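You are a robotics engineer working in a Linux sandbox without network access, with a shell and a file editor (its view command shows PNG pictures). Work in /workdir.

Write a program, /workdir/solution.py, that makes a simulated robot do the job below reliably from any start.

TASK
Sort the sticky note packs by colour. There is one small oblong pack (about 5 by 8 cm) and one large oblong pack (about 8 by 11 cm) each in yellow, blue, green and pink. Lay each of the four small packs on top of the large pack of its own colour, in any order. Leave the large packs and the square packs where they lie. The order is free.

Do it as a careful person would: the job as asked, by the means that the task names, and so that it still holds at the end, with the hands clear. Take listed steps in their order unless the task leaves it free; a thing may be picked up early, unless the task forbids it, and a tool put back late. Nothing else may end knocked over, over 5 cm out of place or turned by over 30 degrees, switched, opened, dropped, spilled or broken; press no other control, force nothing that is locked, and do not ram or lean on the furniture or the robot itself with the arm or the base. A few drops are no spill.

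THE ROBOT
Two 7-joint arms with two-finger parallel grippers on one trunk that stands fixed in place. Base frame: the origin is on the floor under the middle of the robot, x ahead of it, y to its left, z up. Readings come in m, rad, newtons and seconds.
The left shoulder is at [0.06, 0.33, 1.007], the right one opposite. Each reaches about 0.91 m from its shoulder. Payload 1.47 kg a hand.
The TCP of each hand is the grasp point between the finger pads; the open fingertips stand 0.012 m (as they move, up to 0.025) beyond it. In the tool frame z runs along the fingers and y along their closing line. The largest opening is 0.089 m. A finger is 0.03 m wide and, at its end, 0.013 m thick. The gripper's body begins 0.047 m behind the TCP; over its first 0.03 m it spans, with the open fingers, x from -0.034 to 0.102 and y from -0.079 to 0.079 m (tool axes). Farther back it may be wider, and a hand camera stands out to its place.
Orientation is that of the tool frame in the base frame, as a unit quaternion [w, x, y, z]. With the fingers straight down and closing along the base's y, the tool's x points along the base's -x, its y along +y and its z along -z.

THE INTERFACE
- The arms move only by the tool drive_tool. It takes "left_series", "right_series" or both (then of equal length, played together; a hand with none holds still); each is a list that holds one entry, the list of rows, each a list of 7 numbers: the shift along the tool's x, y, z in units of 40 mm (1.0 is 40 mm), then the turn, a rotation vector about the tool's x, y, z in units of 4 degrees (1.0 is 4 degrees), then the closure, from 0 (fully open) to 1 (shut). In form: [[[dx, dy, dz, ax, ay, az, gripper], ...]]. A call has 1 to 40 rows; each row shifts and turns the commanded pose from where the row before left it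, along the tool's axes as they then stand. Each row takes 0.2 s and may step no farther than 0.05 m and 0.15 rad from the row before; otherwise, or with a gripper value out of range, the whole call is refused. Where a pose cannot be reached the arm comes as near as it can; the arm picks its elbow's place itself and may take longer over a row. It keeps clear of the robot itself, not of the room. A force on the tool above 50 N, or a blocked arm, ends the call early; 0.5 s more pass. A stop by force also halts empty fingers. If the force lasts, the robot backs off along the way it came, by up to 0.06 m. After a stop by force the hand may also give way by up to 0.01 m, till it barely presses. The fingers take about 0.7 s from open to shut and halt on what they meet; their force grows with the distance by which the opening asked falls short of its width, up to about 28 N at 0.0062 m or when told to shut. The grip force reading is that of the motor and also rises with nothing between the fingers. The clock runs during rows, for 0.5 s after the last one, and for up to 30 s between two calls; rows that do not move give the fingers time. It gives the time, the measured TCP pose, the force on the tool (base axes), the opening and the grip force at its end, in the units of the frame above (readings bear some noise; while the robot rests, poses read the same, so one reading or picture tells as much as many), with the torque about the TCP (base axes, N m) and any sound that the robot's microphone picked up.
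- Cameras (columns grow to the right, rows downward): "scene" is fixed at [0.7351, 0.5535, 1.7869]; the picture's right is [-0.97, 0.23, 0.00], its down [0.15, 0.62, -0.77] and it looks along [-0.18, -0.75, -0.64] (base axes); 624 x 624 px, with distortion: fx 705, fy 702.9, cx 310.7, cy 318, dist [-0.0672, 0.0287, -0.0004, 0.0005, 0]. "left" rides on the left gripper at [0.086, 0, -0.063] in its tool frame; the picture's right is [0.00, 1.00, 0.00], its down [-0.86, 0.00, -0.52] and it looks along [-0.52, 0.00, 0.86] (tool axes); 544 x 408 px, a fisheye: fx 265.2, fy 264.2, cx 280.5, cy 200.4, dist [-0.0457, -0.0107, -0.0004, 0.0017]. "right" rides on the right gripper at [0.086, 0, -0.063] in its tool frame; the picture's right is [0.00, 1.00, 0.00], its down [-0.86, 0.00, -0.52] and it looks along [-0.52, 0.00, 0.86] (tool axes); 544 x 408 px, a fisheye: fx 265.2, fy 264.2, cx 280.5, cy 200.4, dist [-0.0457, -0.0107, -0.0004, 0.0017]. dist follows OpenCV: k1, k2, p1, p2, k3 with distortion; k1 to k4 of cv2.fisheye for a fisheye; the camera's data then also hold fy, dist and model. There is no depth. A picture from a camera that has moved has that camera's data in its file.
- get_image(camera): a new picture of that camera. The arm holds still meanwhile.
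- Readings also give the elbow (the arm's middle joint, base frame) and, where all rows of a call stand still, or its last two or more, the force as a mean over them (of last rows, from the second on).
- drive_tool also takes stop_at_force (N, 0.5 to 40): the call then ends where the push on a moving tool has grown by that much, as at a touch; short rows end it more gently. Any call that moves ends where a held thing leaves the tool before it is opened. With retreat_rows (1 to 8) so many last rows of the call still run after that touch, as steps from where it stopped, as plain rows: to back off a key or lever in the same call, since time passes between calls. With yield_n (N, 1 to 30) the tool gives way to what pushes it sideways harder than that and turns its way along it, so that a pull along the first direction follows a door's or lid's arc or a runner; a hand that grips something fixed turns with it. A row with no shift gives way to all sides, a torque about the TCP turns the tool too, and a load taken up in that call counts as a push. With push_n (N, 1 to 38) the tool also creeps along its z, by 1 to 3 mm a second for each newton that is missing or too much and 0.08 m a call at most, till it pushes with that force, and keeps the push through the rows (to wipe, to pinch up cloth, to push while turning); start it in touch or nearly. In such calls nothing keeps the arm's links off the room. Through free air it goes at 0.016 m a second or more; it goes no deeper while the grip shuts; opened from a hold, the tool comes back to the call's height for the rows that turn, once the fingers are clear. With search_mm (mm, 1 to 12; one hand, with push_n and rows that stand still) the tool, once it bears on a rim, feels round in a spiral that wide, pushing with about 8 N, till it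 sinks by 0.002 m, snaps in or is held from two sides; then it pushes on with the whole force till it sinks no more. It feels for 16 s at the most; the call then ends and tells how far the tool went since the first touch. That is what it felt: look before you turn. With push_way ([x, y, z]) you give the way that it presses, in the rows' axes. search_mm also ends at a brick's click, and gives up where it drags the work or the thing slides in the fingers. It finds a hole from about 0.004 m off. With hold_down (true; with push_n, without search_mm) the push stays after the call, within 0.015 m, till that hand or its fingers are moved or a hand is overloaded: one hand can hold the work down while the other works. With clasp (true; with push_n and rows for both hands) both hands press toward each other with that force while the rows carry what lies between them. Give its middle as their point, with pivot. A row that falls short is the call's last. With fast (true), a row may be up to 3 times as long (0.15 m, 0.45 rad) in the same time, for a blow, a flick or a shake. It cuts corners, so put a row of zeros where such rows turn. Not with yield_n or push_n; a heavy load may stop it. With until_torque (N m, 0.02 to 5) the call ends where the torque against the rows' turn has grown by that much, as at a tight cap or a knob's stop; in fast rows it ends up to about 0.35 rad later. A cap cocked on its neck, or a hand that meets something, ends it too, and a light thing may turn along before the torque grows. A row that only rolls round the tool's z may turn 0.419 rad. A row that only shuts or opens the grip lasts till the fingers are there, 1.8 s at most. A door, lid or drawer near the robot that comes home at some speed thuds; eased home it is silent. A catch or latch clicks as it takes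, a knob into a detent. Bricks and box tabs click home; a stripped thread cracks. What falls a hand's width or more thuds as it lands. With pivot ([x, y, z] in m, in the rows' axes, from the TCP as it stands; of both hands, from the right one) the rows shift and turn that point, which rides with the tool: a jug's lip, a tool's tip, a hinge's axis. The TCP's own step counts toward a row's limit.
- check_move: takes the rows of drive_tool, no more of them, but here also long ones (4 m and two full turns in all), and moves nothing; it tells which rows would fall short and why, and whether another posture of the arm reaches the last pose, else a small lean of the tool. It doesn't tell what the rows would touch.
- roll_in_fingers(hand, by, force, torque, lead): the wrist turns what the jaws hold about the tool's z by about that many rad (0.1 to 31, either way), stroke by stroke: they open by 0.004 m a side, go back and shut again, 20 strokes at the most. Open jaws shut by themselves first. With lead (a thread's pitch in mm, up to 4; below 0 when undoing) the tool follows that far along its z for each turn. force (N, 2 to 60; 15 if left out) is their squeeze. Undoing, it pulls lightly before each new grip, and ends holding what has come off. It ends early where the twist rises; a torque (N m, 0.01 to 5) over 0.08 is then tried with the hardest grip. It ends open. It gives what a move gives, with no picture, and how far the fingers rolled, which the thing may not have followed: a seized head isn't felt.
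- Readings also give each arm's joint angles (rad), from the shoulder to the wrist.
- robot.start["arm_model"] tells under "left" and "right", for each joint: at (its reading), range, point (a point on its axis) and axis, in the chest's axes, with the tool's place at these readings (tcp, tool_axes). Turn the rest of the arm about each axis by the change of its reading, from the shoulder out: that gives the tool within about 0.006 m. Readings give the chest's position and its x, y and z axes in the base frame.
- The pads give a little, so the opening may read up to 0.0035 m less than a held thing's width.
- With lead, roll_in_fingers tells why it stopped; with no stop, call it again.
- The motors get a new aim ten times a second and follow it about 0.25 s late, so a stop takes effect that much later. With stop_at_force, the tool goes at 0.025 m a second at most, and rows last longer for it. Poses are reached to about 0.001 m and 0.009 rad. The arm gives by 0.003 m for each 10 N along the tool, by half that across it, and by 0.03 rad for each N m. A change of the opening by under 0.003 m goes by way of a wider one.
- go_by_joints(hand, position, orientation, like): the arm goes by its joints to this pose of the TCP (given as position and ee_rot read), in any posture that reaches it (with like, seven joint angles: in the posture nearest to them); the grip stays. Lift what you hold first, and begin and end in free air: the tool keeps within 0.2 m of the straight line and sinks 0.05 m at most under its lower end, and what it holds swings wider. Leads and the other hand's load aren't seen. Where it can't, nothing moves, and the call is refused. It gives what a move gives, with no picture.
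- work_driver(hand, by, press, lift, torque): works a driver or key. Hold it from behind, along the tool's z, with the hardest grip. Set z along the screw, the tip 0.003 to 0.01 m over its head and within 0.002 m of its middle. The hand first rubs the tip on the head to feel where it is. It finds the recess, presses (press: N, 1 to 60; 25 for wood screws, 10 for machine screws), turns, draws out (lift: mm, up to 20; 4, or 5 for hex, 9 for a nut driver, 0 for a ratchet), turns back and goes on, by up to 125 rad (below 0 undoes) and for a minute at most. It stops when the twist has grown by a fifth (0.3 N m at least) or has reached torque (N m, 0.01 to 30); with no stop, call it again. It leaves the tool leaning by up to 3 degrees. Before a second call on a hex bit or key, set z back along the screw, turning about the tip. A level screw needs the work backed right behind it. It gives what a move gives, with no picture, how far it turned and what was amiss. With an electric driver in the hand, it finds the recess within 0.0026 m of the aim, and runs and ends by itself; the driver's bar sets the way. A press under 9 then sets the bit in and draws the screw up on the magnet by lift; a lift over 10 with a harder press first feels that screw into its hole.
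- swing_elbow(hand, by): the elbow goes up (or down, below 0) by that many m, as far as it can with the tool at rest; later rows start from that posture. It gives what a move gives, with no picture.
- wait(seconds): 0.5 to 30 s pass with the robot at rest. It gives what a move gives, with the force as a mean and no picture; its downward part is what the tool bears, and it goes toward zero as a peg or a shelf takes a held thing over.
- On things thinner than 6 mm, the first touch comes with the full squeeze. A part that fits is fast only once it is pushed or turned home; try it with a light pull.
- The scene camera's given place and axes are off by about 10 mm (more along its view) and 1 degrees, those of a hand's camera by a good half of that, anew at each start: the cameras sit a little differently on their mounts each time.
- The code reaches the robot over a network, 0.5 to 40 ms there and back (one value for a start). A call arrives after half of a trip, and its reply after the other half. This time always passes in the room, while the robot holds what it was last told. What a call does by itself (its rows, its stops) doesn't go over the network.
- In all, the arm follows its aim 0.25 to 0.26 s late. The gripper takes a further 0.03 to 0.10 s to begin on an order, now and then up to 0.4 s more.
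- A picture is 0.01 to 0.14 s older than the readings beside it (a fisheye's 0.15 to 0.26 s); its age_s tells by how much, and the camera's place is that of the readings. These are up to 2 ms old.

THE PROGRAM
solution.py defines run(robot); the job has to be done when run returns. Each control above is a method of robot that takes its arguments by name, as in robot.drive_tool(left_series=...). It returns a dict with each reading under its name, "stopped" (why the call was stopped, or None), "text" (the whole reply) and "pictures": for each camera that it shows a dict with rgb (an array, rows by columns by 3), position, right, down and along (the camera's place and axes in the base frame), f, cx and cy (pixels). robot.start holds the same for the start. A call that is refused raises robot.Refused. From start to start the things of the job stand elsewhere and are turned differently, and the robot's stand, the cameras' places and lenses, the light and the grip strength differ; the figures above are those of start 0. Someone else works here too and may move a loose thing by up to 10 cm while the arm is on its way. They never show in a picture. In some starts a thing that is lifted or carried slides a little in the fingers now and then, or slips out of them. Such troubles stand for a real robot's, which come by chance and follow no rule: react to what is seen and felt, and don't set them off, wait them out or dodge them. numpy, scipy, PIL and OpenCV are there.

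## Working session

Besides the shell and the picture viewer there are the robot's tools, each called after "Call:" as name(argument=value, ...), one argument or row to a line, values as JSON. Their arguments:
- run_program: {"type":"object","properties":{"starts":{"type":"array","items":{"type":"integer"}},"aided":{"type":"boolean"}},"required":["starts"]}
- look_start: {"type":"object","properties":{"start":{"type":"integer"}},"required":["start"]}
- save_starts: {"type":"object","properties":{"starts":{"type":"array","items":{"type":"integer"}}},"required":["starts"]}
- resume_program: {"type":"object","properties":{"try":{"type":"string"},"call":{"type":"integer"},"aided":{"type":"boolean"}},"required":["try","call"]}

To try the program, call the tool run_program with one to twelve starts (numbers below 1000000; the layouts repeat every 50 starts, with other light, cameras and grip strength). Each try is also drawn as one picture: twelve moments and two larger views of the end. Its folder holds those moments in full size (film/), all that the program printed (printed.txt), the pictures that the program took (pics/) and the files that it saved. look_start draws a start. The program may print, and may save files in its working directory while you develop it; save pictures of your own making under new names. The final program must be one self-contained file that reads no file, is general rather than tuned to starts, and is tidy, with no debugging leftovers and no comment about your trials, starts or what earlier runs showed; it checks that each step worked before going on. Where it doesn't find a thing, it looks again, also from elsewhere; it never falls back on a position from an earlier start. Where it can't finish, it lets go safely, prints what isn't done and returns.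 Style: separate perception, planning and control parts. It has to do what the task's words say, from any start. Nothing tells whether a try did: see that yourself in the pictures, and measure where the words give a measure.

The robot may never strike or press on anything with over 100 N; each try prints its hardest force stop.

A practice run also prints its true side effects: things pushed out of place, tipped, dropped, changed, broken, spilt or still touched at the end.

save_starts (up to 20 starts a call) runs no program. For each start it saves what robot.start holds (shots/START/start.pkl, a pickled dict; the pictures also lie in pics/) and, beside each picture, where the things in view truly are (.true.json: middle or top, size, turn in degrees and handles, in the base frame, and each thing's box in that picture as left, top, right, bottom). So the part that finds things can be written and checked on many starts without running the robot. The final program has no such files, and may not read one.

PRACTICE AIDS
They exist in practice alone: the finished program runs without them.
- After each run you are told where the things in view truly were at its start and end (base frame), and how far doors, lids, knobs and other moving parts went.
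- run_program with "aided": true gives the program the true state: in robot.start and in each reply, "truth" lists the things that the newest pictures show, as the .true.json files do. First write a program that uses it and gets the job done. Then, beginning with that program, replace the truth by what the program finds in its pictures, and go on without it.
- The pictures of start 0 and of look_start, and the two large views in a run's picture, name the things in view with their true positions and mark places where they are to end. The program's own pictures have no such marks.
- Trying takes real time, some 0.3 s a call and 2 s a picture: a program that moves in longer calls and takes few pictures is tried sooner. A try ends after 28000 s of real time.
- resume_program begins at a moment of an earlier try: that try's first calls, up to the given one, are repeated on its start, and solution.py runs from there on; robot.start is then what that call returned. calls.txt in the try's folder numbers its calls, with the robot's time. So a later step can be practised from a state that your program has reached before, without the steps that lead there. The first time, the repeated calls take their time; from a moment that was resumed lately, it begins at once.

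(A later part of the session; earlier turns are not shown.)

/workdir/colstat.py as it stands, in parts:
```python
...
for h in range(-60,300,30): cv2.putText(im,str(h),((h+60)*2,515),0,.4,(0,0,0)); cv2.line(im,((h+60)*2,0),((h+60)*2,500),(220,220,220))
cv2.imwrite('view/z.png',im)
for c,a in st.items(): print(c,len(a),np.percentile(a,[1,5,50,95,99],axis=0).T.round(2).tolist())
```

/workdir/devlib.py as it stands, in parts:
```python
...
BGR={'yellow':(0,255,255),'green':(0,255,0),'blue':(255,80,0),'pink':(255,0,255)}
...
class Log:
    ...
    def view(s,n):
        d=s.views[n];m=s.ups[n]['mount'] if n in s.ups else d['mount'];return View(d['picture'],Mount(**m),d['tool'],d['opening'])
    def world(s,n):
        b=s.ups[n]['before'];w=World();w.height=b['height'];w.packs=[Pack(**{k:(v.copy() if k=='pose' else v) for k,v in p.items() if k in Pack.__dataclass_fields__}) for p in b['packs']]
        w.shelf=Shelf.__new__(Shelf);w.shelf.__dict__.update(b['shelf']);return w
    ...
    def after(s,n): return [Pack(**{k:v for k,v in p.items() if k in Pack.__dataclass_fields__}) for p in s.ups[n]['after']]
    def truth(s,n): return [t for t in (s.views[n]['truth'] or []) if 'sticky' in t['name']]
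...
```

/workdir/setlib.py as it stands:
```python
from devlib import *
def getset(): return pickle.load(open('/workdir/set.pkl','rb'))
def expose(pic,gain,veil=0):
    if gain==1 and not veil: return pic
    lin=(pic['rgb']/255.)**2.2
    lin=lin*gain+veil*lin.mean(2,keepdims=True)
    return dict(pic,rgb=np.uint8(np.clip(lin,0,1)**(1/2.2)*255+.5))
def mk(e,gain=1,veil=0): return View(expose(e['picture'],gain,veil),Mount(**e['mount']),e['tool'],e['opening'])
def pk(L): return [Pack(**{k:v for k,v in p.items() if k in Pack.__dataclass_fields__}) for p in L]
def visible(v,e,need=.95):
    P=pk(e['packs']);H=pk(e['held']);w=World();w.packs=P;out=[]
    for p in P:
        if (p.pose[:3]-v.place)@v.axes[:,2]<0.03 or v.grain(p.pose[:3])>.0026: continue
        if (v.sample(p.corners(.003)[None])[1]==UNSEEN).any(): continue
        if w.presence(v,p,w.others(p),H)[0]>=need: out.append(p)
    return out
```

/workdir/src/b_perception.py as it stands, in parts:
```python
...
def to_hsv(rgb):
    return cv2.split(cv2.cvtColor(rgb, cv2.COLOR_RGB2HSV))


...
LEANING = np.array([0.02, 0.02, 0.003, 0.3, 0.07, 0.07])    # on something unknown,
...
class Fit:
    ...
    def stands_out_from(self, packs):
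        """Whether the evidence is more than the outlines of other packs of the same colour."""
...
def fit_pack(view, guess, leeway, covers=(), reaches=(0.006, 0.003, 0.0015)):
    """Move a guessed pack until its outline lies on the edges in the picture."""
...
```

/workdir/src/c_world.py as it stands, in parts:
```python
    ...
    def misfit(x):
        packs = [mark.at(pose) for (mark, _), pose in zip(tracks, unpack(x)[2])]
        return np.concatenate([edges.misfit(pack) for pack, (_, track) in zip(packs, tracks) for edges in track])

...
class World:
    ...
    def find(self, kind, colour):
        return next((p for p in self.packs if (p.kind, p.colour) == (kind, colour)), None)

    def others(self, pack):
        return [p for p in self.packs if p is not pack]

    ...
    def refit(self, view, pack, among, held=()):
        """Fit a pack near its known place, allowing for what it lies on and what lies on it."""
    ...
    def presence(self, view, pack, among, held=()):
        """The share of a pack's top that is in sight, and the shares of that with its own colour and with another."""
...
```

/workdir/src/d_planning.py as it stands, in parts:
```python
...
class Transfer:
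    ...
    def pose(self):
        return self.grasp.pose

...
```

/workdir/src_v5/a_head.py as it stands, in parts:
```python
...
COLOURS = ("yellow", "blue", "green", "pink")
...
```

```bash
cd /workdir && sed -n 330,600p src/e_control.py
```

```text
                yield shelf.point(along, depth), dict(height=0.27)

    def locate(self, kind, colour):
        """A pack from the map; one that is missing there is searched for."""
        if self.world.find(kind, colour) is None:
            for target, wishes in self.search_views(kind, colour):
                try:
                    view = self.look_at(target, **wishes)
                except Setback:
                    continue
                self.observe(view)
                if kind == "small" and self.world.find(kind, colour) is None:
                    self.world.recover(view, colour, target)
                if self.world.find(kind, colour) is not None:
                    break
        return self.world.find(kind, colour)

    def check_stack(self, colour, tolerance):
        """Look at a stack from the side, where the upper pack's edge shows; returns whether it is right."""
        for aside in (0.09, -0.09, 0.0):
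            small, large = self.world.find("small", colour), self.world.find("large", colour)
            if small is None or large is None:
                return False
            with suppress(Setback):
                if small in self.observe(self.look_at(large.xy, self.CLOSE_HEIGHT, aside=aside)):
                    return self.world.stack_error(colour) < tolerance
        self.world.packs = self.world.others(small)
        return False

    # ---- handling a pack ----

    def next_step(self, small, large):
        return next(self.planner.steps(small, large, self.active), None)

    def approach(self, small, large):
        """Hover over the pack until a fresh look and the plan agree; returns the step to take, if there is one."""
        looked = False
        for _ in range(4):
            step = self.next_step(small, large)
            if step is None:
                return None
            arm = self.use(step.hand)
            hover = self.planner.hover(step.hand, step.pose)
            if looked and np.linalg.norm(hover[:3] - arm.aim[:3]) < 0.035 and abs(hover[3] - arm.aim[3]) < 0.35:
                return step
            try:
                self.travel(arm, hover, MAX_OPENING)
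            except Setback:
                self.planner.failures.append(step)
                raise
            looked = small in self.observe(arm.look())
            if not looked:
                self.world.packs = self.world.others(small)
            if not looked or large not in self.world.packs:
                raise Setback("a pack was not seen where it was expected")
        return step

    def descend(self, arm, step, depth, rest=()):
        """Feel down to `depth` under the step's pose; returns by how much the fingertips stopped above that pose."""
        drawn_in = (PINCH[2] - fingertip_reach(step.opening)) * -tool_frame(step.pose)[1][2, 2]
        path = [moved(step.pose, -0.008 * direction(step.pose[3]), up=0.03), moved(step.pose, up=0.016 - drawn_in)]
        if not arm.can_follow([*path, step.pose, *rest]):
            raise Setback("the arm cannot reach the pack this way")
        arm.choose_opening(step.opening)
        arm.move(path, 0.06)
        if not arm.feel_down(moved(step.pose, up=-depth - drawn_in)):
            return None
        return arm.pose[2] + drawn_in - step.pose[2]

    def back_off(self, arm):
        home = 0.025 * self.planner.homeward(arm.hand, arm.aim)
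        arm.move([moved(arm.aim, up=0.012), moved(arm.aim, home, up=0.05)], 0.08)

    def slide(self, arm, step, small):
        touch = self.descend(arm, step, 0.006, [step.end])
        try:
            if touch is None or abs(touch) > 0.006:
                raise Setback("the fingertips did not meet the pack's top")
            for pack in self.planner.supports(small):
                pack.dragged += np.linalg.norm((step.end - step.pose)[:2])
            arm.slide_to(arm.aim + step.end - step.pose)
            small.pose, small.grain = small.pose + step.end - step.pose, np.inf
        finally:
            self.back_off(arm)

    def pick(self, arm, grasp, small):
        """Grip the pack and lift it; returns the tool poses passed on the way up."""
        touch = self.descend(arm, grasp, 0.003, self.planner.lifted(grasp))
        rise = 0.0 if touch is None else touch + 0.0008
        if rise > 0.0045:
            self.back_off(arm)
            raise Setback("a finger landed on something")
        arm.move([moved(grasp.pose, up=rise)], 0.02)
        arm.set_fingers(GRIP_WIDTH - 0.025)
        self.world.packs.remove(small)
        if not arm.gripping:
            arm.set_fingers(grasp.opening)
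            self.back_off(arm)
            raise Setback("the fingers did not close on the pack")
        arm.grip = grasp.grip
        arm.move(self.planner.lifted(grasp), 0.08)

    def look_in_hand(self, arm, colour):
        """See how the pack sits in the fingers now, and update the map round it."""
        view = arm.look()
        guess = Pack(colour, "small", arm.grip.pack_at(arm.pose))
        fit = fit_pack(view, guess, GRIPPED, reaches=(0.012, 0.006, 0.003, 0.0015))
        if not arm.gripping:
            arm.grip = None
            raise Slipped("the pack slipped out of the fingers")
        if fit.firm:
            pitch = fit.pack.pose[5]
            arm.grip = Grip(pitch - arm.pose[5], (arm.pose[:3] - fit.pack.pose[:3]) @ turned(*arm.pose[3:5], pitch))
        return self.observe(view, [fit.pack if fit.firm else guess])

    def carry(self, arm, goal):
        paths = self.planner.carry_paths(arm.hand, arm.grip, arm.aim, self.planner.stand_off(goal))
        for path in itertools.islice(self.planner.clear_paths(arm.hand, paths), 8):
            if arm.can_follow(path):
                return arm.travel(path[1:], 0.16)
        raise Setback("no clear way to carry the pack")

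    def bring_to_large(self, arm, colour):
        """Carry the pack until its large pack is seen just ahead; returns the pose to lay it down in."""
        seen = False
        for _ in range(5):
            large = self.world.find("large", colour)
            if large is None:
                break
            cost, goal = self.planner.placement(arm.hand, arm.grip, large, leeway=7 * DEG)
            if np.isinf(cost) or self.world.above(large):
                raise Setback("the pack cannot be laid on its large pack with this grip")
            held, halt = arm.grip.pack_at(arm.aim), self.planner.stand_off(goal)
            if seen and np.linalg.norm(held[:2] - halt[:2]) < 0.06 and abs(held[3] - halt[3]) < 0.5:
                return goal
            self.carry(arm, goal)
            seen = self.world.find("large", colour) in self.look_in_hand(arm, colour)
        raise Setback("the large pack was not seen where it was expected")

    def lay_down(self, arm, colour, goal):
        """Lower the pack until it touches, and let go."""
        grip = arm.grip
        path = self.planner.lowering(grip, arm.aim, goal)
        if not (self.planner.is_clear(arm.hand, path) and arm.can_follow([*path, grip.tool_at(goal)])):
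            raise Setback("no clear way to the pack's place")
        arm.move(path[1:], 0.08)
        arm.feel_down(moved(grip.tool_at(goal), up=-0.006))
        self.release(arm, colour)

    def release(self, arm, colour):
        pack = Pack(colour, "small", arm.grip.pack_at(arm.pose))
        arm.grip = None
        arm.set_fingers(arm.opening + 0.016)
        self.world.packs.append(self.world.resting(pack, self.world.packs))
        self.last_seen["small", colour] = pack.xy
        self.back_off(arm)

    def set_down_nearby(self, arm, colour):
        """Put the held pack down, at the nearest free spot if there is one."""
        paths = self.planner.clear_paths(arm.hand, self.planner.set_down_paths(arm.grip, arm.aim, colour))
        path = next((path for path in itertools.islice(paths, 8) if arm.can_follow(path)), None)
        if path is not None:
            arm.move(path[1:], 0.08)
        arm.feel_down(np.r_[arm.aim[:2], self.world.height - 0.003, arm.aim[3:]])
        self.release(arm, colour)

    def transfer(self, arm, step, small):
        colour = small.colour
        try:
            try:
                self.pick(arm, step.grasp, small)
                if step.spot is None:
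                    self.lay_down(arm, colour, self.bring_to_large(arm, colour))
                else:
                    self.carry(arm, step.spot)
                    self.look_in_hand(arm, colour)
                    if not self.planner.is_free(small.at(step.spot), 0.01):
                        raise Setback("the spot for the pack is no longer free")
                    self.lay_down(arm, colour, step.spot)
            except Setback:
                if arm.grip is not None:
                    self.set_down_nearby(arm, colour)
                raise
        except Slipped:
            self.last_seen["small", colour] = arm.pose[:2]
            raise

    def sort(self, colour):
        """Work on one small pack until it is seen to lie on its large pack, or nothing more can be done for now."""
        for _ in range(self.ATTEMPTS):
            if self.world.stack_error(colour) < self.NEAT and self.check_stack(colour, self.NEAT):
                return
            large, small = self.locate("large", colour), self.locate("small", colour)
            if small is None or large is None:
                print(f"{colour}: a pack cannot be found")
                return
            if self.world.stack_error(colour) < self.NEAT:
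                continue
            if self.world.above(small) or any(p is not small for p in self.world.above(large)):
                print(f"{colour}: another pack lies in the way")
                return
            step = None
            try:
                step = self.approach(small, large)
                if step is None:
                    print(f"{colour}: no way to take hold of the small pack")
                    return
                if isinstance(step, Slide):
                    self.slide(self.arms[step.hand], step, small)
                else:
                    self.transfer(self.arms[step.hand], step, small)
            except Slipped as slip:
                print(f"{colour}: {slip}")
            except Setback as setback:
                print(f"{colour}: {setback}")
                if step is not None:
                    self.planner.failures.append(step)

    # ---- the whole job ----

    def order(self):
        """The far end of the row first, so that no pack is carried past a finished stack."""
        def place(colour):
            large = self.world.find("large", colour)
            return np.inf if large is None else self.world.shelf.along(large.xy)
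        return sorted(COLOURS, key=place)

    def work(self):
        self.survey()
        for _ in range(self.ROUNDS):
            for colour in self.order():
                if colour not in self.done:
                    self.sort(colour)
            self.done = {colour for colour in reversed(self.order())
                         if self.world.stack_error(colour) < self.SECURE and self.check_stack(colour, self.SECURE)}
            if len(self.done) == len(COLOURS):
                return
            self.planner.failures.clear()

    def finish(self):
        """Let go of anything held, draw the hands clear and say what is left undone."""
        for arm in self.arms.values():
            try:
                if arm.grip is not None:
                    arm.feel_down(np.r_[arm.aim[:2], self.world.height - 0.003, arm.aim[3:]])
                    arm.grip = None
                    arm.set_fingers(arm.opening + 0.016)
                if self.world.shelf is not None:
                    self.park(arm)
            except Setback as setback:
                print(f"The {arm.hand} hand could not be drawn back: {setback}")
        missing = [colour for colour in COLOURS if colour not in self.done]
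        if missing:
            print("Not done: no small pack was seen on its large pack for " + ", ".join(missing) + ".")
        else:
            print("Done: each small pack lies on the large pack of its colour.")


def run(robot):
    job = Job(robot)
    try:
        job.work()
    except Setback as setback:
        print(f"Stopped: {setback}")
    finally:
        job.finish()
```

```bash
cd /workdir && cat devlib.py show.py hook.py build.sh && python3 show.py 024_start164:22,23,24
```

```text
from common import *
import time,sys,os,glob
exec(''.join(open(f).read() for f in sorted(glob.glob('/workdir/src/[a-e]_*.py'))))
def qR(q): return Rotation.from_quat([*q[1:],q[0]]).as_matrix()
BGR={'yellow':(0,255,255),'green':(0,255,0),'blue':(255,80,0),'pink':(255,0,255)}
def overlay(v,packs,k=1,labels=False):
    im=np.uint8(v.rgb[:,:,::-1]*255)
    if labels: im=np.uint8([BGR[c] for c in COLOURS]+[(40,40,40),(255,255,255),(0,0,120)])[v.labels]//2+im//2
    im=cv2.resize(im,None,fx=k,fy=k,interpolation=cv2.INTER_CUBIC)
    for p in packs:
        c=p.corners();pts=np.concatenate([np.linspace(c[i],c[(i+1)%4],8) for i in range(4)])
        u=(v.project(pts)+.5)*k-.5
        cv2.polylines(im,[np.int32(u*16)],True,(0,0,255),1,cv2.LINE_AA,4)
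        cv2.putText(im,p.kind[:2],tuple(np.int32(u.mean(0))-[7,-3]),0,.4,(0,0,0))
    return im
def startview(d,cam): return View(d['pictures'][cam],Mount(),*( ((np.array(d[cam+'_position']),qR(d[cam+'_ee_rot'])),d[cam+'_opening']) if cam!='scene' else ()))
class Log:
    def __init__(s,run):
        s.L=pickle.load(open(f'/workdir/runs/{run}/log.pkl','rb'));s.views={e[1]:e[2] for e in s.L if e[0]=='view'};s.ups={e[1]:e[2] for e in s.L if e[0]=='update'}
    def view(s,n):
        d=s.views[n];m=s.ups[n]['mount'] if n in s.ups else d['mount'];return View(d['picture'],Mount(**m),d['tool'],d['opening'])
    def world(s,n):
        b=s.ups[n]['before'];w=World();w.height=b['height'];w.packs=[Pack(**{k:(v.copy() if k=='pose' else v) for k,v in p.items() if k in Pack.__dataclass_fields__}) for p in b['packs']]
        w.shelf=Shelf.__new__(Shelf);w.shelf.__dict__.update(b['shelf']);return w
    def held(s,n): return [Pack(**{k:v for k,v in p.items() if k in Pack.__dataclass_fields__}) for p in s.ups[n]['held']]
    def after(s,n): return [Pack(**{k:v for k,v in p.items() if k in Pack.__dataclass_fields__}) for p in s.ups[n]['after']]
    def truth(s,n): return [t for t in (s.views[n]['truth'] or []) if 'sticky' in t['name']]
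def front(v,packs): return [p for p in packs if (p.pose[:3]-v.place)@v.axes[:,2]>0.02]
def tile(ims,cols):
    while len(ims)%cols: ims.append(np.zeros_like(ims[0]))
    return np.vstack([np.hstack(ims[i:i+cols]) for i in range(0,len(ims),cols)])
from devlib import *
ims=[]
for a in sys.argv[1:]:
    run,ns=a.split(':');lg=Log(run)
    for n in map(int,ns.split(',')):
        v=lg.view(n);im=overlay(v,front(v,lg.after(n)) if n in lg.ups else []);cv2.putText(im,f'{run} #{n}',(5,15),0,.5,(255,255,255));ims.append(cv2.resize(im,(544,408)))
cv2.imwrite('view/show.png',tile(ims,min(3,len(ims)) if len(ims)!=4 else 2))


# ---------------- development hook (never part of the final file) ----------------
import copy as _copy, pickle as _pickle, time as _time, traceback as _tb
_run = run
_T = open("trace.txt", "w")
_LOG = []
_S = dict(t=0.0, depth=0, truth=None, n=0, calls=0)
_SZ = {(0.109,0.079):'pink',(0.108,0.079):'green',(0.111,0.079):'blue',(0.104,0.079):'yellow',(0.079,0.059):'pink',(0.079,0.055):'blue'}
def _f(x):
    if isinstance(x, np.ndarray) and x.shape == (6,):
        return "[%.3f %.3f %.4f|%.0f %.0f %.0f]" % (*x[:3], *(x[3:] / DEG))
    if isinstance(x, np.ndarray): return str(x.round(3))
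    if isinstance(x, Pack): return f"{x.kind}-{x.colour}{_f(x.pose)}"
    if isinstance(x, Arm): return x.hand
    if isinstance(x, Transfer): return f"Transfer({x.hand} L{x.grasp.grip.lean/DEG:.0f} p{(x.grasp.grip.pinch*1000).round(1)} op{x.opening} c{x.grasp.cost:.1f} {_f(x.pose)} spot={_f(x.spot)})"
    if isinstance(x, Slide): return f"Slide({x.hand} {_f(x.pose)}->{_f(x.end)})"
    if isinstance(x, View): return f"view#{getattr(x,'n','?')}"
    if isinstance(x, Grasp): return "grasp"
    if isinstance(x, (list, tuple)): return "[" + " ".join(_f(y) if not isinstance(y, Pack) else y.kind[:2] + y.colour[0] for y in x) + "]"
    if isinstance(x, float): return f"{x:.4f}"
    return str(x)
def _say(s):
    _T.write(f"{_S['t']:6.1f} c{_S['calls']:<4d}" + " " * _S['depth'] + s + "\n"); _T.flush()
class _Proxy:
    def __init__(s, r): s.r = r; s.start = r.start; s.Refused = r.Refused
    def __getattr__(s, name):
        def call(**kw):
            _S['calls'] += 1
            rep = getattr(s.r, name)(**kw)
            _S['t'] = rep.get('time_s', _S['t'])
            if name == 'get_image': _S['truth'] = rep.get('truth'); _S['pic'] = rep['pictures'][kw['camera']]; _S['cam'] = kw['camera']
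            if rep.get('stopped'): _say(f"! {name} stopped: {rep['stopped'][:90]}")
            if name == 'check_move' and 'fall short' in rep['text']: _say("! check: " + rep['text'][:300].replace("\n", " "))
            _LOG.append(('call', name, kw, {k: v for k, v in rep.items() if k not in ('pictures', 'truth')}))
            return rep
        return call
def _errors(packs):
    T = _S['truth']
    if not T: return ''
    T = T['things'] if isinstance(T, dict) else T
    out = []
    for p in packs:
        c = [t for t in T if 'sticky' in t['name'] and t['name'].split()[0] == p.kind]
        if not c: out.append(f"{p.kind[:2]}{p.colour[0]}?"); continue
        t = min(c, key=lambda t: np.hypot(*(p.xy - t['centre'][:2])))
        out.append(f"{p.kind[:2]}{p.colour[0]}:{1000*np.hypot(*(p.xy - t['centre'][:2])):.0f}/{1000*(p.pose[2]-.005-t['centre'][2]):.0f}/{wrap(p.heading/DEG-t['yaw'],90):.0f}")
    return ' '.join(out)
def _trace(cls, name):
    f = getattr(cls, name)
    def g(self, *a, **k):
        _say(f"> {name}({', '.join([_f(x) for x in a] + [f'{n}={_f(v)}' for n, v in k.items()])})"); _S['depth'] += 1; t0 = _time.process_time()
        try:
            r = f(self, *a, **k)
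        except Setback as e:
            _S['depth'] -= 1; _say(f"< {name} RAISED {e}"); raise
        _S['depth'] -= 1
        dt = _time.process_time() - t0
        if r is not None or dt > 5: _say(f"< {name} {_f(r)}" + (f" cpu{dt:.0f}" if dt > 2 else ""))
        return r
    setattr(cls, name, g)
_vi = View.__init__
def _vinit(self, picture, mount, tool=None, opening=None):
    _vi(self, picture, mount, tool, opening); self.n = _S['n']; _S['n'] += 1
    _LOG.append(('view', self.n, dict(picture=picture, mount=mount, tool=tool, opening=opening, truth=_S['truth'])))
View.__init__ = _vinit
_up = World.update
def _update(self, view, held=()):
    before = _copy.deepcopy(self)
    r = _up(self, view, held)
    _LOG.append(('update', view.n, dict(before=before.__dict__ | dict(packs=[p.__dict__ for p in before.packs], shelf=before.shelf.__dict__), held=[p.__dict__ for p in held], after=[_copy.deepcopy(p.__dict__) for p in self.packs], mount=view.mount.__dict__)))
    gone = {(p.kind, p.colour) for p in before.packs if p.kind != 'square'} - {(p.kind, p.colour) for p in self.packs}
    _say(f"update view#{view.n} n={len(self.packs)} {_errors(list(r) + list(held)) or _f(r)}" + (f" GONE {gone}" if gone else ""))
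    return r
World.update = _update
for _n in "travel park look_at calibrate sketch survey check_stack next_step descend slide pick look_in_hand carry bring_to_large lay_down release set_down_nearby sort".split(): _trace(Job, _n)
_trace(World, "recover")
_ji = Job.__init__
def _jinit(self, robot): _ji(self, robot); _S['job'] = self
Job.__init__ = _jinit
def run(robot):
    t0 = _time.process_time()
    try:
        _run(_Proxy(robot))
    except Exception:
        print(_tb.format_exc()[-1500:]); _say(_tb.format_exc())
    finally:
        w = _S['job'].world
        _say(f"height {w.height:.4f} " + " ".join(f"{h}:{np.round(a.mount.turn,4)} {np.round(a.mount.shift,4)} {a.mount.bloom:.2f}" for h, a in _S['job'].arms.items()))
        if w.shelf: _say(str({k: _f(v) for k, v in w.shelf.__dict__.items()}))
        for e in _LOG:
            if e[0] == 'view': e[2]['mount'] = dict(e[2]['mount'].__dict__)
        _pickle.dump(_LOG, open("log.pkl", "wb"))
        print(f"t={_S['t']:.0f}s cpu={_time.process_time()-t0:.0f}s calls={_S['calls']} views={_S['n']} h={w.height:.4f}")
#!/bin/sh
cd /workdir
cat src/[a-e]_*.py > solution.py
[ "$1" = dev ] && cat hook.py >> solution.py
python3 -c "import ast;ast.parse(open('solution.py').read())"
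```

View /workdir/view/show.png

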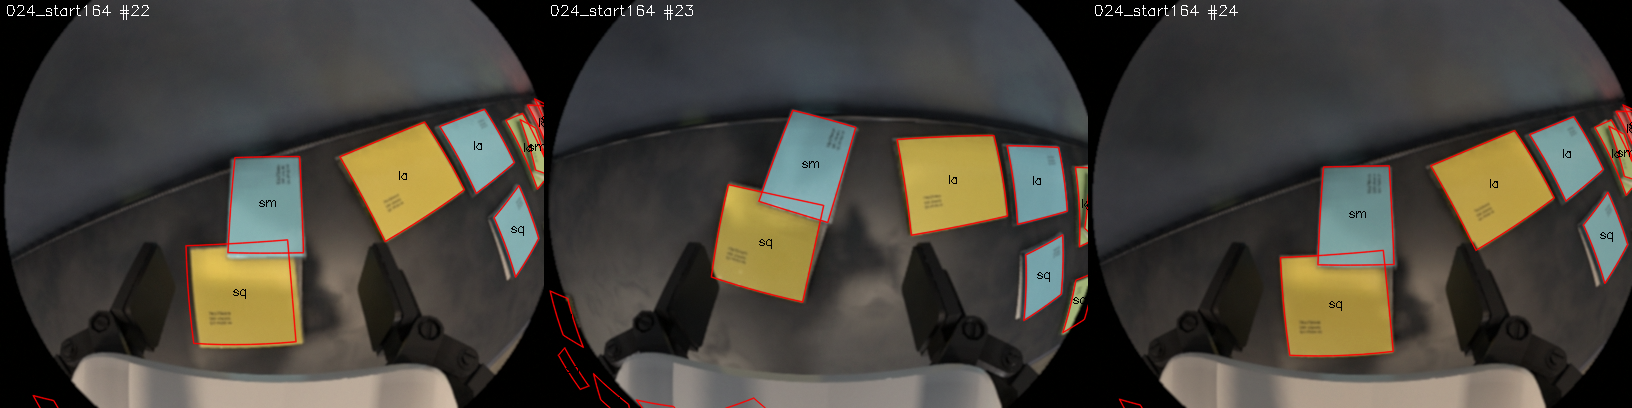

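```bash
cd /workdir && export OMP_NUM_THREADS=1 OPENBLAS_NUM_THREADS=1 && cat > t_164.py <<'E'
from devlib import *
lg=Log('024_start164')
for n in (22,23,24,26):
    v=lg.view(n);w=lg.world(n);p=w.find('small','blue')
    if p is None:
        p=[q for q in lg.after(n) if q.kind=='small' and q.colour=='blue'][0]
    o=w.others(p)
    f=w.refit(v,p,o)
    print(n,p.pose.round(4),f.pack.pose.round(4),'firm',f.firm,f.complete,round(f.agreement,2),round(f.score,2),f.edges.visible,np.bincount(f.edges.sides),w.presence(v,f.pack,o),f.stands_out_from(o))
    print(np.round(f.edges.misfit(f.pack),1))
    for name,lw in (('LEAN',LEANING),):
        g=fit_pack(v,p,lw);print(name,g.pack.pose.round(4),g.firm,g.complete,round(g.agreement,2));print(np.round(g.edges.misfit(g.pack),1))
    print([ (t['name'],np.round(t['centre'],4),t['yaw']) for t in lg.truth(n) if 'small' in t['name']][:2])
v=lg.view(24)
im=np.uint8(v.rgb[:,:,::-1]*255)[140:300,190:350]
cv2.imwrite('view/z.png',cv2.resize(im,None,fx=5,fy=5,interpolation=cv2.INTER_CUBIC))
E
python3 t_164.py; grep -n "view#2[0-4]" runs/024_start164/trace.txt
```

```text
22 [ 0.9002  0.3143  0.9363  2.8159  0.0154 -0.1428] [ 8.9860e-01  3.1580e-01  9.3680e-01  2.8234e+00 -7.0000e-04 -1.2490e-01] firm False False 0.6 0.53 [10 10 10 10] [4 6 7 8] (np.float64(1.0), np.float64(0.9753086419753086), np.float64(0.0)) True
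[ 0.8  0.1  0.2 -0.   0.6  0.6 -0.   0.1  0.1  0.4  0.8  0.2  0.3  0.1
 -0.1 -0.  -0.2 -1.5 -1.5  1.2  0.4  0.2 -2.6  0.5  0.4]
LEAN [ 0.8984  0.3158  0.9375  2.826   0.0051 -0.1137] False False 0.5
[-0.   0.2 -0.   0.1  0.2 -0.4 -0.  -0.   0.3  0.1  0.1  0.  -0.2 -0.1
 -1.9 -2.   0.8 -0.1 -0.  -0.   0.1  0. ]
[('small sticky note pack', array([0.643, 0.393, 0.925]), 125.0), ('small sticky note pack', array([0.899, 0.316, 0.932]), -18.0)]
23 [ 0.8986  0.3156  0.9375  2.8267  0.0066 -0.1141] [ 0.8986  0.3156  0.9376  2.8275  0.0058 -0.1175] firm True True 0.98 0.95 [10 10 10 10] [ 9 10 10 10] (np.float64(1.0), np.float64(1.0), np.float64(0.0)) True
[-0.3 -0.1 -0.1  0.3  0.8  0.8  0.4  0.2  0.1  0.2  0.2  0.4 -0.1  0.4
  0.3  0.1  0.   0.2  0.1  0.3  0.1  0.2  0.   0.2  0.1  0.2 -0.   0.1
 -0.1 -0.   0.2  0.5  0.3 -0.3  0.2  0.2  0.7  0.2 -0.1]
LEAN [ 0.8985  0.3156  0.9382  2.8268  0.0069 -0.1147] True True 0.98
[-0.4 -0.3 -0.2  0.2  0.7  0.5  0.6  0.1  0.1 -0.1  0.   0.   0.1 -0.3
  0.2  0.1 -0.1 -0.2 -0.1 -0.1  0.5  0.1  0.1  0.   0.1 -0.   0.  -0.1
  0.1 -0.2 -0.1  0.  -2.5  0.1 -0.4  0.1  0.   0.5 -0.  -0.3]
[('small sticky note pack', array([0.643, 0.393, 0.925]), 125.0), ('small sticky note pack', array([0.899, 0.316, 0.932]), -18.0)]
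24 [ 0.8986  0.3156  0.9375  2.8267  0.0066 -0.1141] [ 0.8977  0.3161  0.9365  2.8312  0.01   -0.1403] firm False False 0.38 0.36 [10 10 10 10] [2 1 6 6] (np.float64(1.0), np.float64(0.9629629629629629), np.float64(0.0)) True
[ 0.1  0.2  1.1  0.   0.1  0.3 -0.1  0.3 -0.3 -0.5 -0.1  0.2  0.3  0.2
 -0. ]
LEAN [ 0.898   0.3158  0.9375  2.8227 -0.016  -0.1188] False False 0.3
[ 0.1 -0.1 -0.   0.1  0.   0.1 -0.2 -0.1 -0.1  0.1  0.  -0. ]
[('small sticky note pack', array([0.643, 0.393, 0.925]), 125.0), ('small sticky note pack', array([0.899, 0.316, 0.932]), -18.0)]
26 [ 0.8984  0.3157  0.9374  2.8265  0.0057 -0.1142] [ 0.8985  0.3158  0.9366  2.8225  0.0108 -0.1222] firm False False 0.45 0.42 [10 10 10 10] [1 3 7 7] (np.float64(1.0), np.float64(0.9629629629629629), np.float64(0.0)) True
[ 0.1  1.   0.9  0.5  0.4  0.3 -0.   0.1 -0.1 -0.  -0.7 -0.2 -0.2  0.
  0.1  0.3  0.5  0.4]
LEAN [ 0.8985  0.3158  0.9367  2.8218  0.0109 -0.0992] False False 0.4
[ 0.1  0.3 -0.2 -0.2  0.2  0.2  0.   0.  -0.1  0.  -0.6 -0.3 -0.4 -0.
  0.3  0.2]
[('small sticky note pack', array([0.643, 0.393, 0.925]), 125.0), ('small sticky note pack', array([0.899, 0.316, 0.932]), -18.0)]
118: 235.4 c143    update view#20 n=15 smp:2/1/1 lay:2/0/-0 lab:4/0/0 lag:4/0/0 sqp:5/0/0 sqb:3/0/0 lap:4/0/0 smg:2/5/8
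128: 247.2 c153   < look_at view#21
129: 247.2 c153   update view#21 n=16 smp:2/1/1 smg:3/-0/-0 sqp:5/0/0 lay:2/0/0 sqb:3/0/1 lap:5/0/-0 lab:3/0/1 lag:4/0/1
136: 254.0 c158  update view#22 n=16 sqb:3/0/1 lay:2/0/-0 lab:3/0/1
140: 259.0 c163  < look_at view#23
141: 259.0 c163  update view#23 n=16 sqy:2/0/0 sqb:3/0/1 lab:3/0/1 lay:2/0/-0 smb:1/0/-0
146: 264.1 c168  update view#24 n=16 sqb:3/0/1 lay:2/0/-0 lab:3/0/1
```

```bash
cd /workdir && export OMP_NUM_THREADS=1 OPENBLAS_NUM_THREADS=1 && cat > t_164b.py <<'E'
from devlib import *
lg=Log('024_start164')
v=lg.view(24)
a=np.uint8(v.rgb[:,:,::-1]*255)[150:290,205:335]
b=np.uint8([BGR[c] for c in COLOURS]+[(40,40,40),(255,255,255),(0,0,120)])[v.labels][150:290,205:335]
cv2.imwrite('view/z.png',cv2.resize(np.hstack([a,b//2+a//2]),None,fx=5,fy=5,interpolation=cv2.INTER_NEAREST))
h,s,val=to_hsv(cv2.GaussianBlur(v.rgb,(3,3),0.7))
for r in (200,230):
  print(np.round((s*val)[r,222:242],3));print(np.round(val[r,222:242],2));print(np.round(h[r,222:242]));print(v.labels[r,222:242])
E
python3 t_164b.py
```

```text
[0.009 0.01  0.012 0.012 0.012 0.014 0.015 0.01  0.004 0.022 0.049 0.078
 0.103 0.118 0.125 0.128 0.129 0.129 0.127 0.126]
[0.14 0.14 0.14 0.14 0.14 0.14 0.14 0.13 0.14 0.2  0.3  0.4  0.47 0.51
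 0.51 0.52 0.52 0.53 0.53 0.53]
[ 42.  42.  41.  39.  32.  32.  35.  41. 119. 174. 176. 178. 179. 180.
 180. 181. 181. 181. 181. 180.]
[4 4 4 4 4 4 4 4 4 4 4 4 4 1 1 1 1 1 1 1]
[0.015 0.013 0.014 0.015 0.015 0.011 0.007 0.025 0.055 0.09  0.12  0.139
 0.146 0.147 0.146 0.147 0.146 0.144 0.145 0.144]
[0.17 0.16 0.16 0.16 0.16 0.15 0.16 0.23 0.34 0.48 0.58 0.62 0.63 0.63
 0.63 0.63 0.63 0.63 0.63 0.63]
[ 20.  23.  31.  37.  41.  49. 113. 164. 174. 176. 176. 177. 177. 177.
 178. 178. 178. 179. 178. 178.]
[4 4 4 4 4 4 4 4 4 4 1 1 1 1 1 1 1 1 1 1]
```

View /workdir/view/z.png

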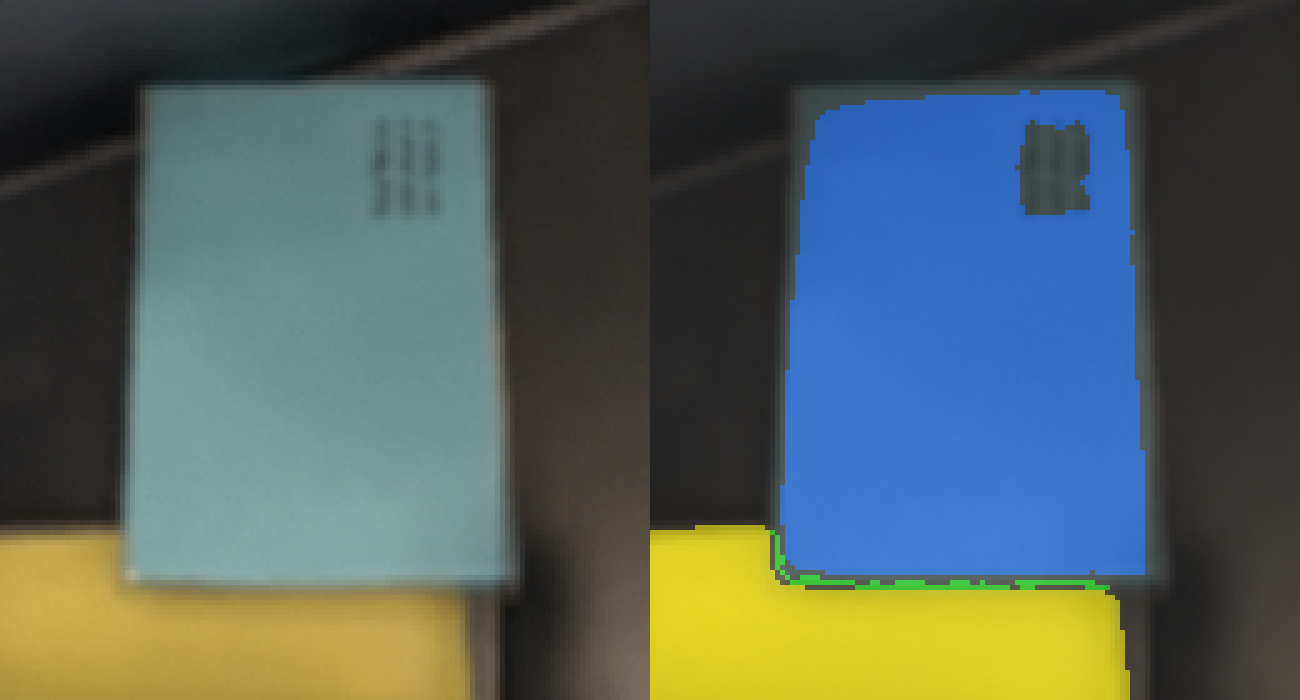

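```bash
cd /workdir && cat t_lab.py t_drop.py; ls runs | tr '\n' ' ' | cut -c1-3000; du -sh runs
```

```text
from setlib import *
import collections
# label accuracy and detection rate;  args: stride
stride=int(sys.argv[1]);part=int(sys.argv[2])
conds=[('real58',1,0),('plain',1,0),('x2.2',2.2,.3),('x4',4,.3),('dim',.35,0)]
for name,gain,veil in conds[part::2]:
    C=collections.Counter();bad=[];miss=[];errs=[];t0=time.time();nv=0
    S=[e for e in getset() if (e['run']=='014_start58')==(name=='real58')]
    for e in S[::1 if name=='real58' else stride]:
        v=mk(e,gain,veil);V=visible(v,e);P=pk(e['packs']);H=pk(e['held']);nv+=1
        F=[f.pack for f in detect_packs(v,e['height']+THICKNESS,H,.0026)]
        for p in V:
            if p.pose[2]>e['height']+.019: continue
            lab=np.bincount(v.sample(p.grid()[None])[1].ravel(),minlength=7);k=lab.argmax()
            C['ok' if k==COLOURS.index(p.colour) else 'wrong' if k<4 else 'none']+=1
            if k<4 and k!=COLOURS.index(p.colour): bad.append(f"L:{e['run'][2:]}#{e['n']}:{p.kind[:2]}{p.colour[0]}>{COLOURS[k][0]}")
            m=[f for f in F if (f.kind,f.colour)==(p.kind,p.colour) and np.linalg.norm(f.xy-p.xy)<.02]
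            C['found' if m else 'missed']+=1
            if m: errs.append(np.linalg.norm(m[0].xy-p.xy))
            elif name=='real58' or p.kind!='square': miss.append(f"{e['run'][2:]}#{e['n']}:{p.kind[:2]}{p.colour[0]}")
        for f in F:
            near=[p for p in P if np.linalg.norm(f.xy-p.xy)<.03]
            if near and not any((f.kind,f.colour)==(p.kind,p.colour) for p in near): bad.append(f"D:{e['run'][2:]}#{e['n']}:{near[0].kind[:2]}{near[0].colour[0]}>{f.kind[:2]}{f.colour[0]}")
            elif not near and f.kind!='square' and e['truth'] and not any(np.hypot(*(f.xy-t['centre'][:2]))<.03 for t in e['truth']): bad.append(f"F:{e['run'][2:]}#{e['n']}:{f.kind[:2]}{f.colour[0]}{f.xy.round(2)}")
    print(name,dict(C),'err mm',(np.percentile(errs,[50,90,100])*1000).round(1),f'{(time.time()-t0)/nv:.1f}s/view\n  bad',len(bad),' '.join(bad[:14]),'\n  miss',len(miss),' '.join(miss[:14]),flush=True)
from devlib import *
import copy
def ev(run,verbose=True):
    lg=Log(run);res=[];k=0
    for e in lg.L:
        if e[0]!='drop': continue
        n,colour,spot=e[1],e[2]['colour'],e[2]['spot'];w=lg.world(n);v=lg.view(n)
        T=[t for t in lg.truth(n) if t['name'].startswith('small')]
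        if not T: continue
        t=min(T,key=lambda t:np.hypot(*(t['centre'][:2]-spot)))
        if np.hypot(*(t['centre'][:2]-spot))>.07 or t['centre'][2]>.95: continue
        before=len(w.packs);w.update(v);how='u'
        if w.find('small',colour) is None: w.recover(v,colour,spot);how='r'
        p=w.find('small',colour)
        if p is None: r='miss'
        else:
            d=np.hypot(*(p.xy-t['centre'][:2]));a=abs(wrap(p.heading/DEG-t['yaw'],180));dz=p.pose[2]-.005-t['centre'][2]
            r=how+'ok' if d<.008 and a<6 and abs(dz)<.004 else f'BAD{how}({d*1000:.0f},{a:.0f},{dz*1000:.0f})'
        res.append((n,colour[0],r,t['tilt'],len(w.packs)-before-(p is not None)))
    return res
if __name__=='__main__':
    for run in sys.argv[1:]:
        res=ev(run)
        print(run,{k:sum(r[2].startswith(k) for r in res) for k in('uok','rok','miss','BAD')},' '.join(f'{n}{c}:{r}/t{t}'+(f'/lost{-l}' if l<0 else '') for n,c,r,t,l in res if 'ok' not in r or l<0))
003_start1 004_start1 005_start26 006_start1 006_start18 006_start3 006_start9 007_start3 008_start1 008_start14 008_start17 008_start25 008_start26 008_start9 009_start9 010_start3 011_start12 011_start18 011_start20 011_start3 012_start1 012_start12 012_start14 012_start17 012_start20 012_start9 013_start52 013_start55 013_start60 013_start75 013_start76 013_start77 014_start53 014_start54 014_start56 014_start57 014_start58 014_start61 019_start125 019_start126 019_start162 019_start178 019_start58 019_start67 020_start100 020_start113 020_start116 020_start121 020_start122 020_start169 020_start173 020_start179 020_start65 020_start74 021_start113 021_start156 021_start169 021_start6 021_start66 021_start72 022_start200 022_start201 022_start202 022_start203 022_start204 022_start205 022_start207 022_start208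 022_start209 022_start210 022_start211 022_start212 023_start214 023_start215 023_start216 023_start217 023_start218 023_start219 023_start220 023_start221 023_start222 023_start223 023_start224 023_start225 024_start114 024_start164 024_start214 024_start252 024_start264 024_start267 024_start275 024_start314 024_start64 
3.2G	runs
```

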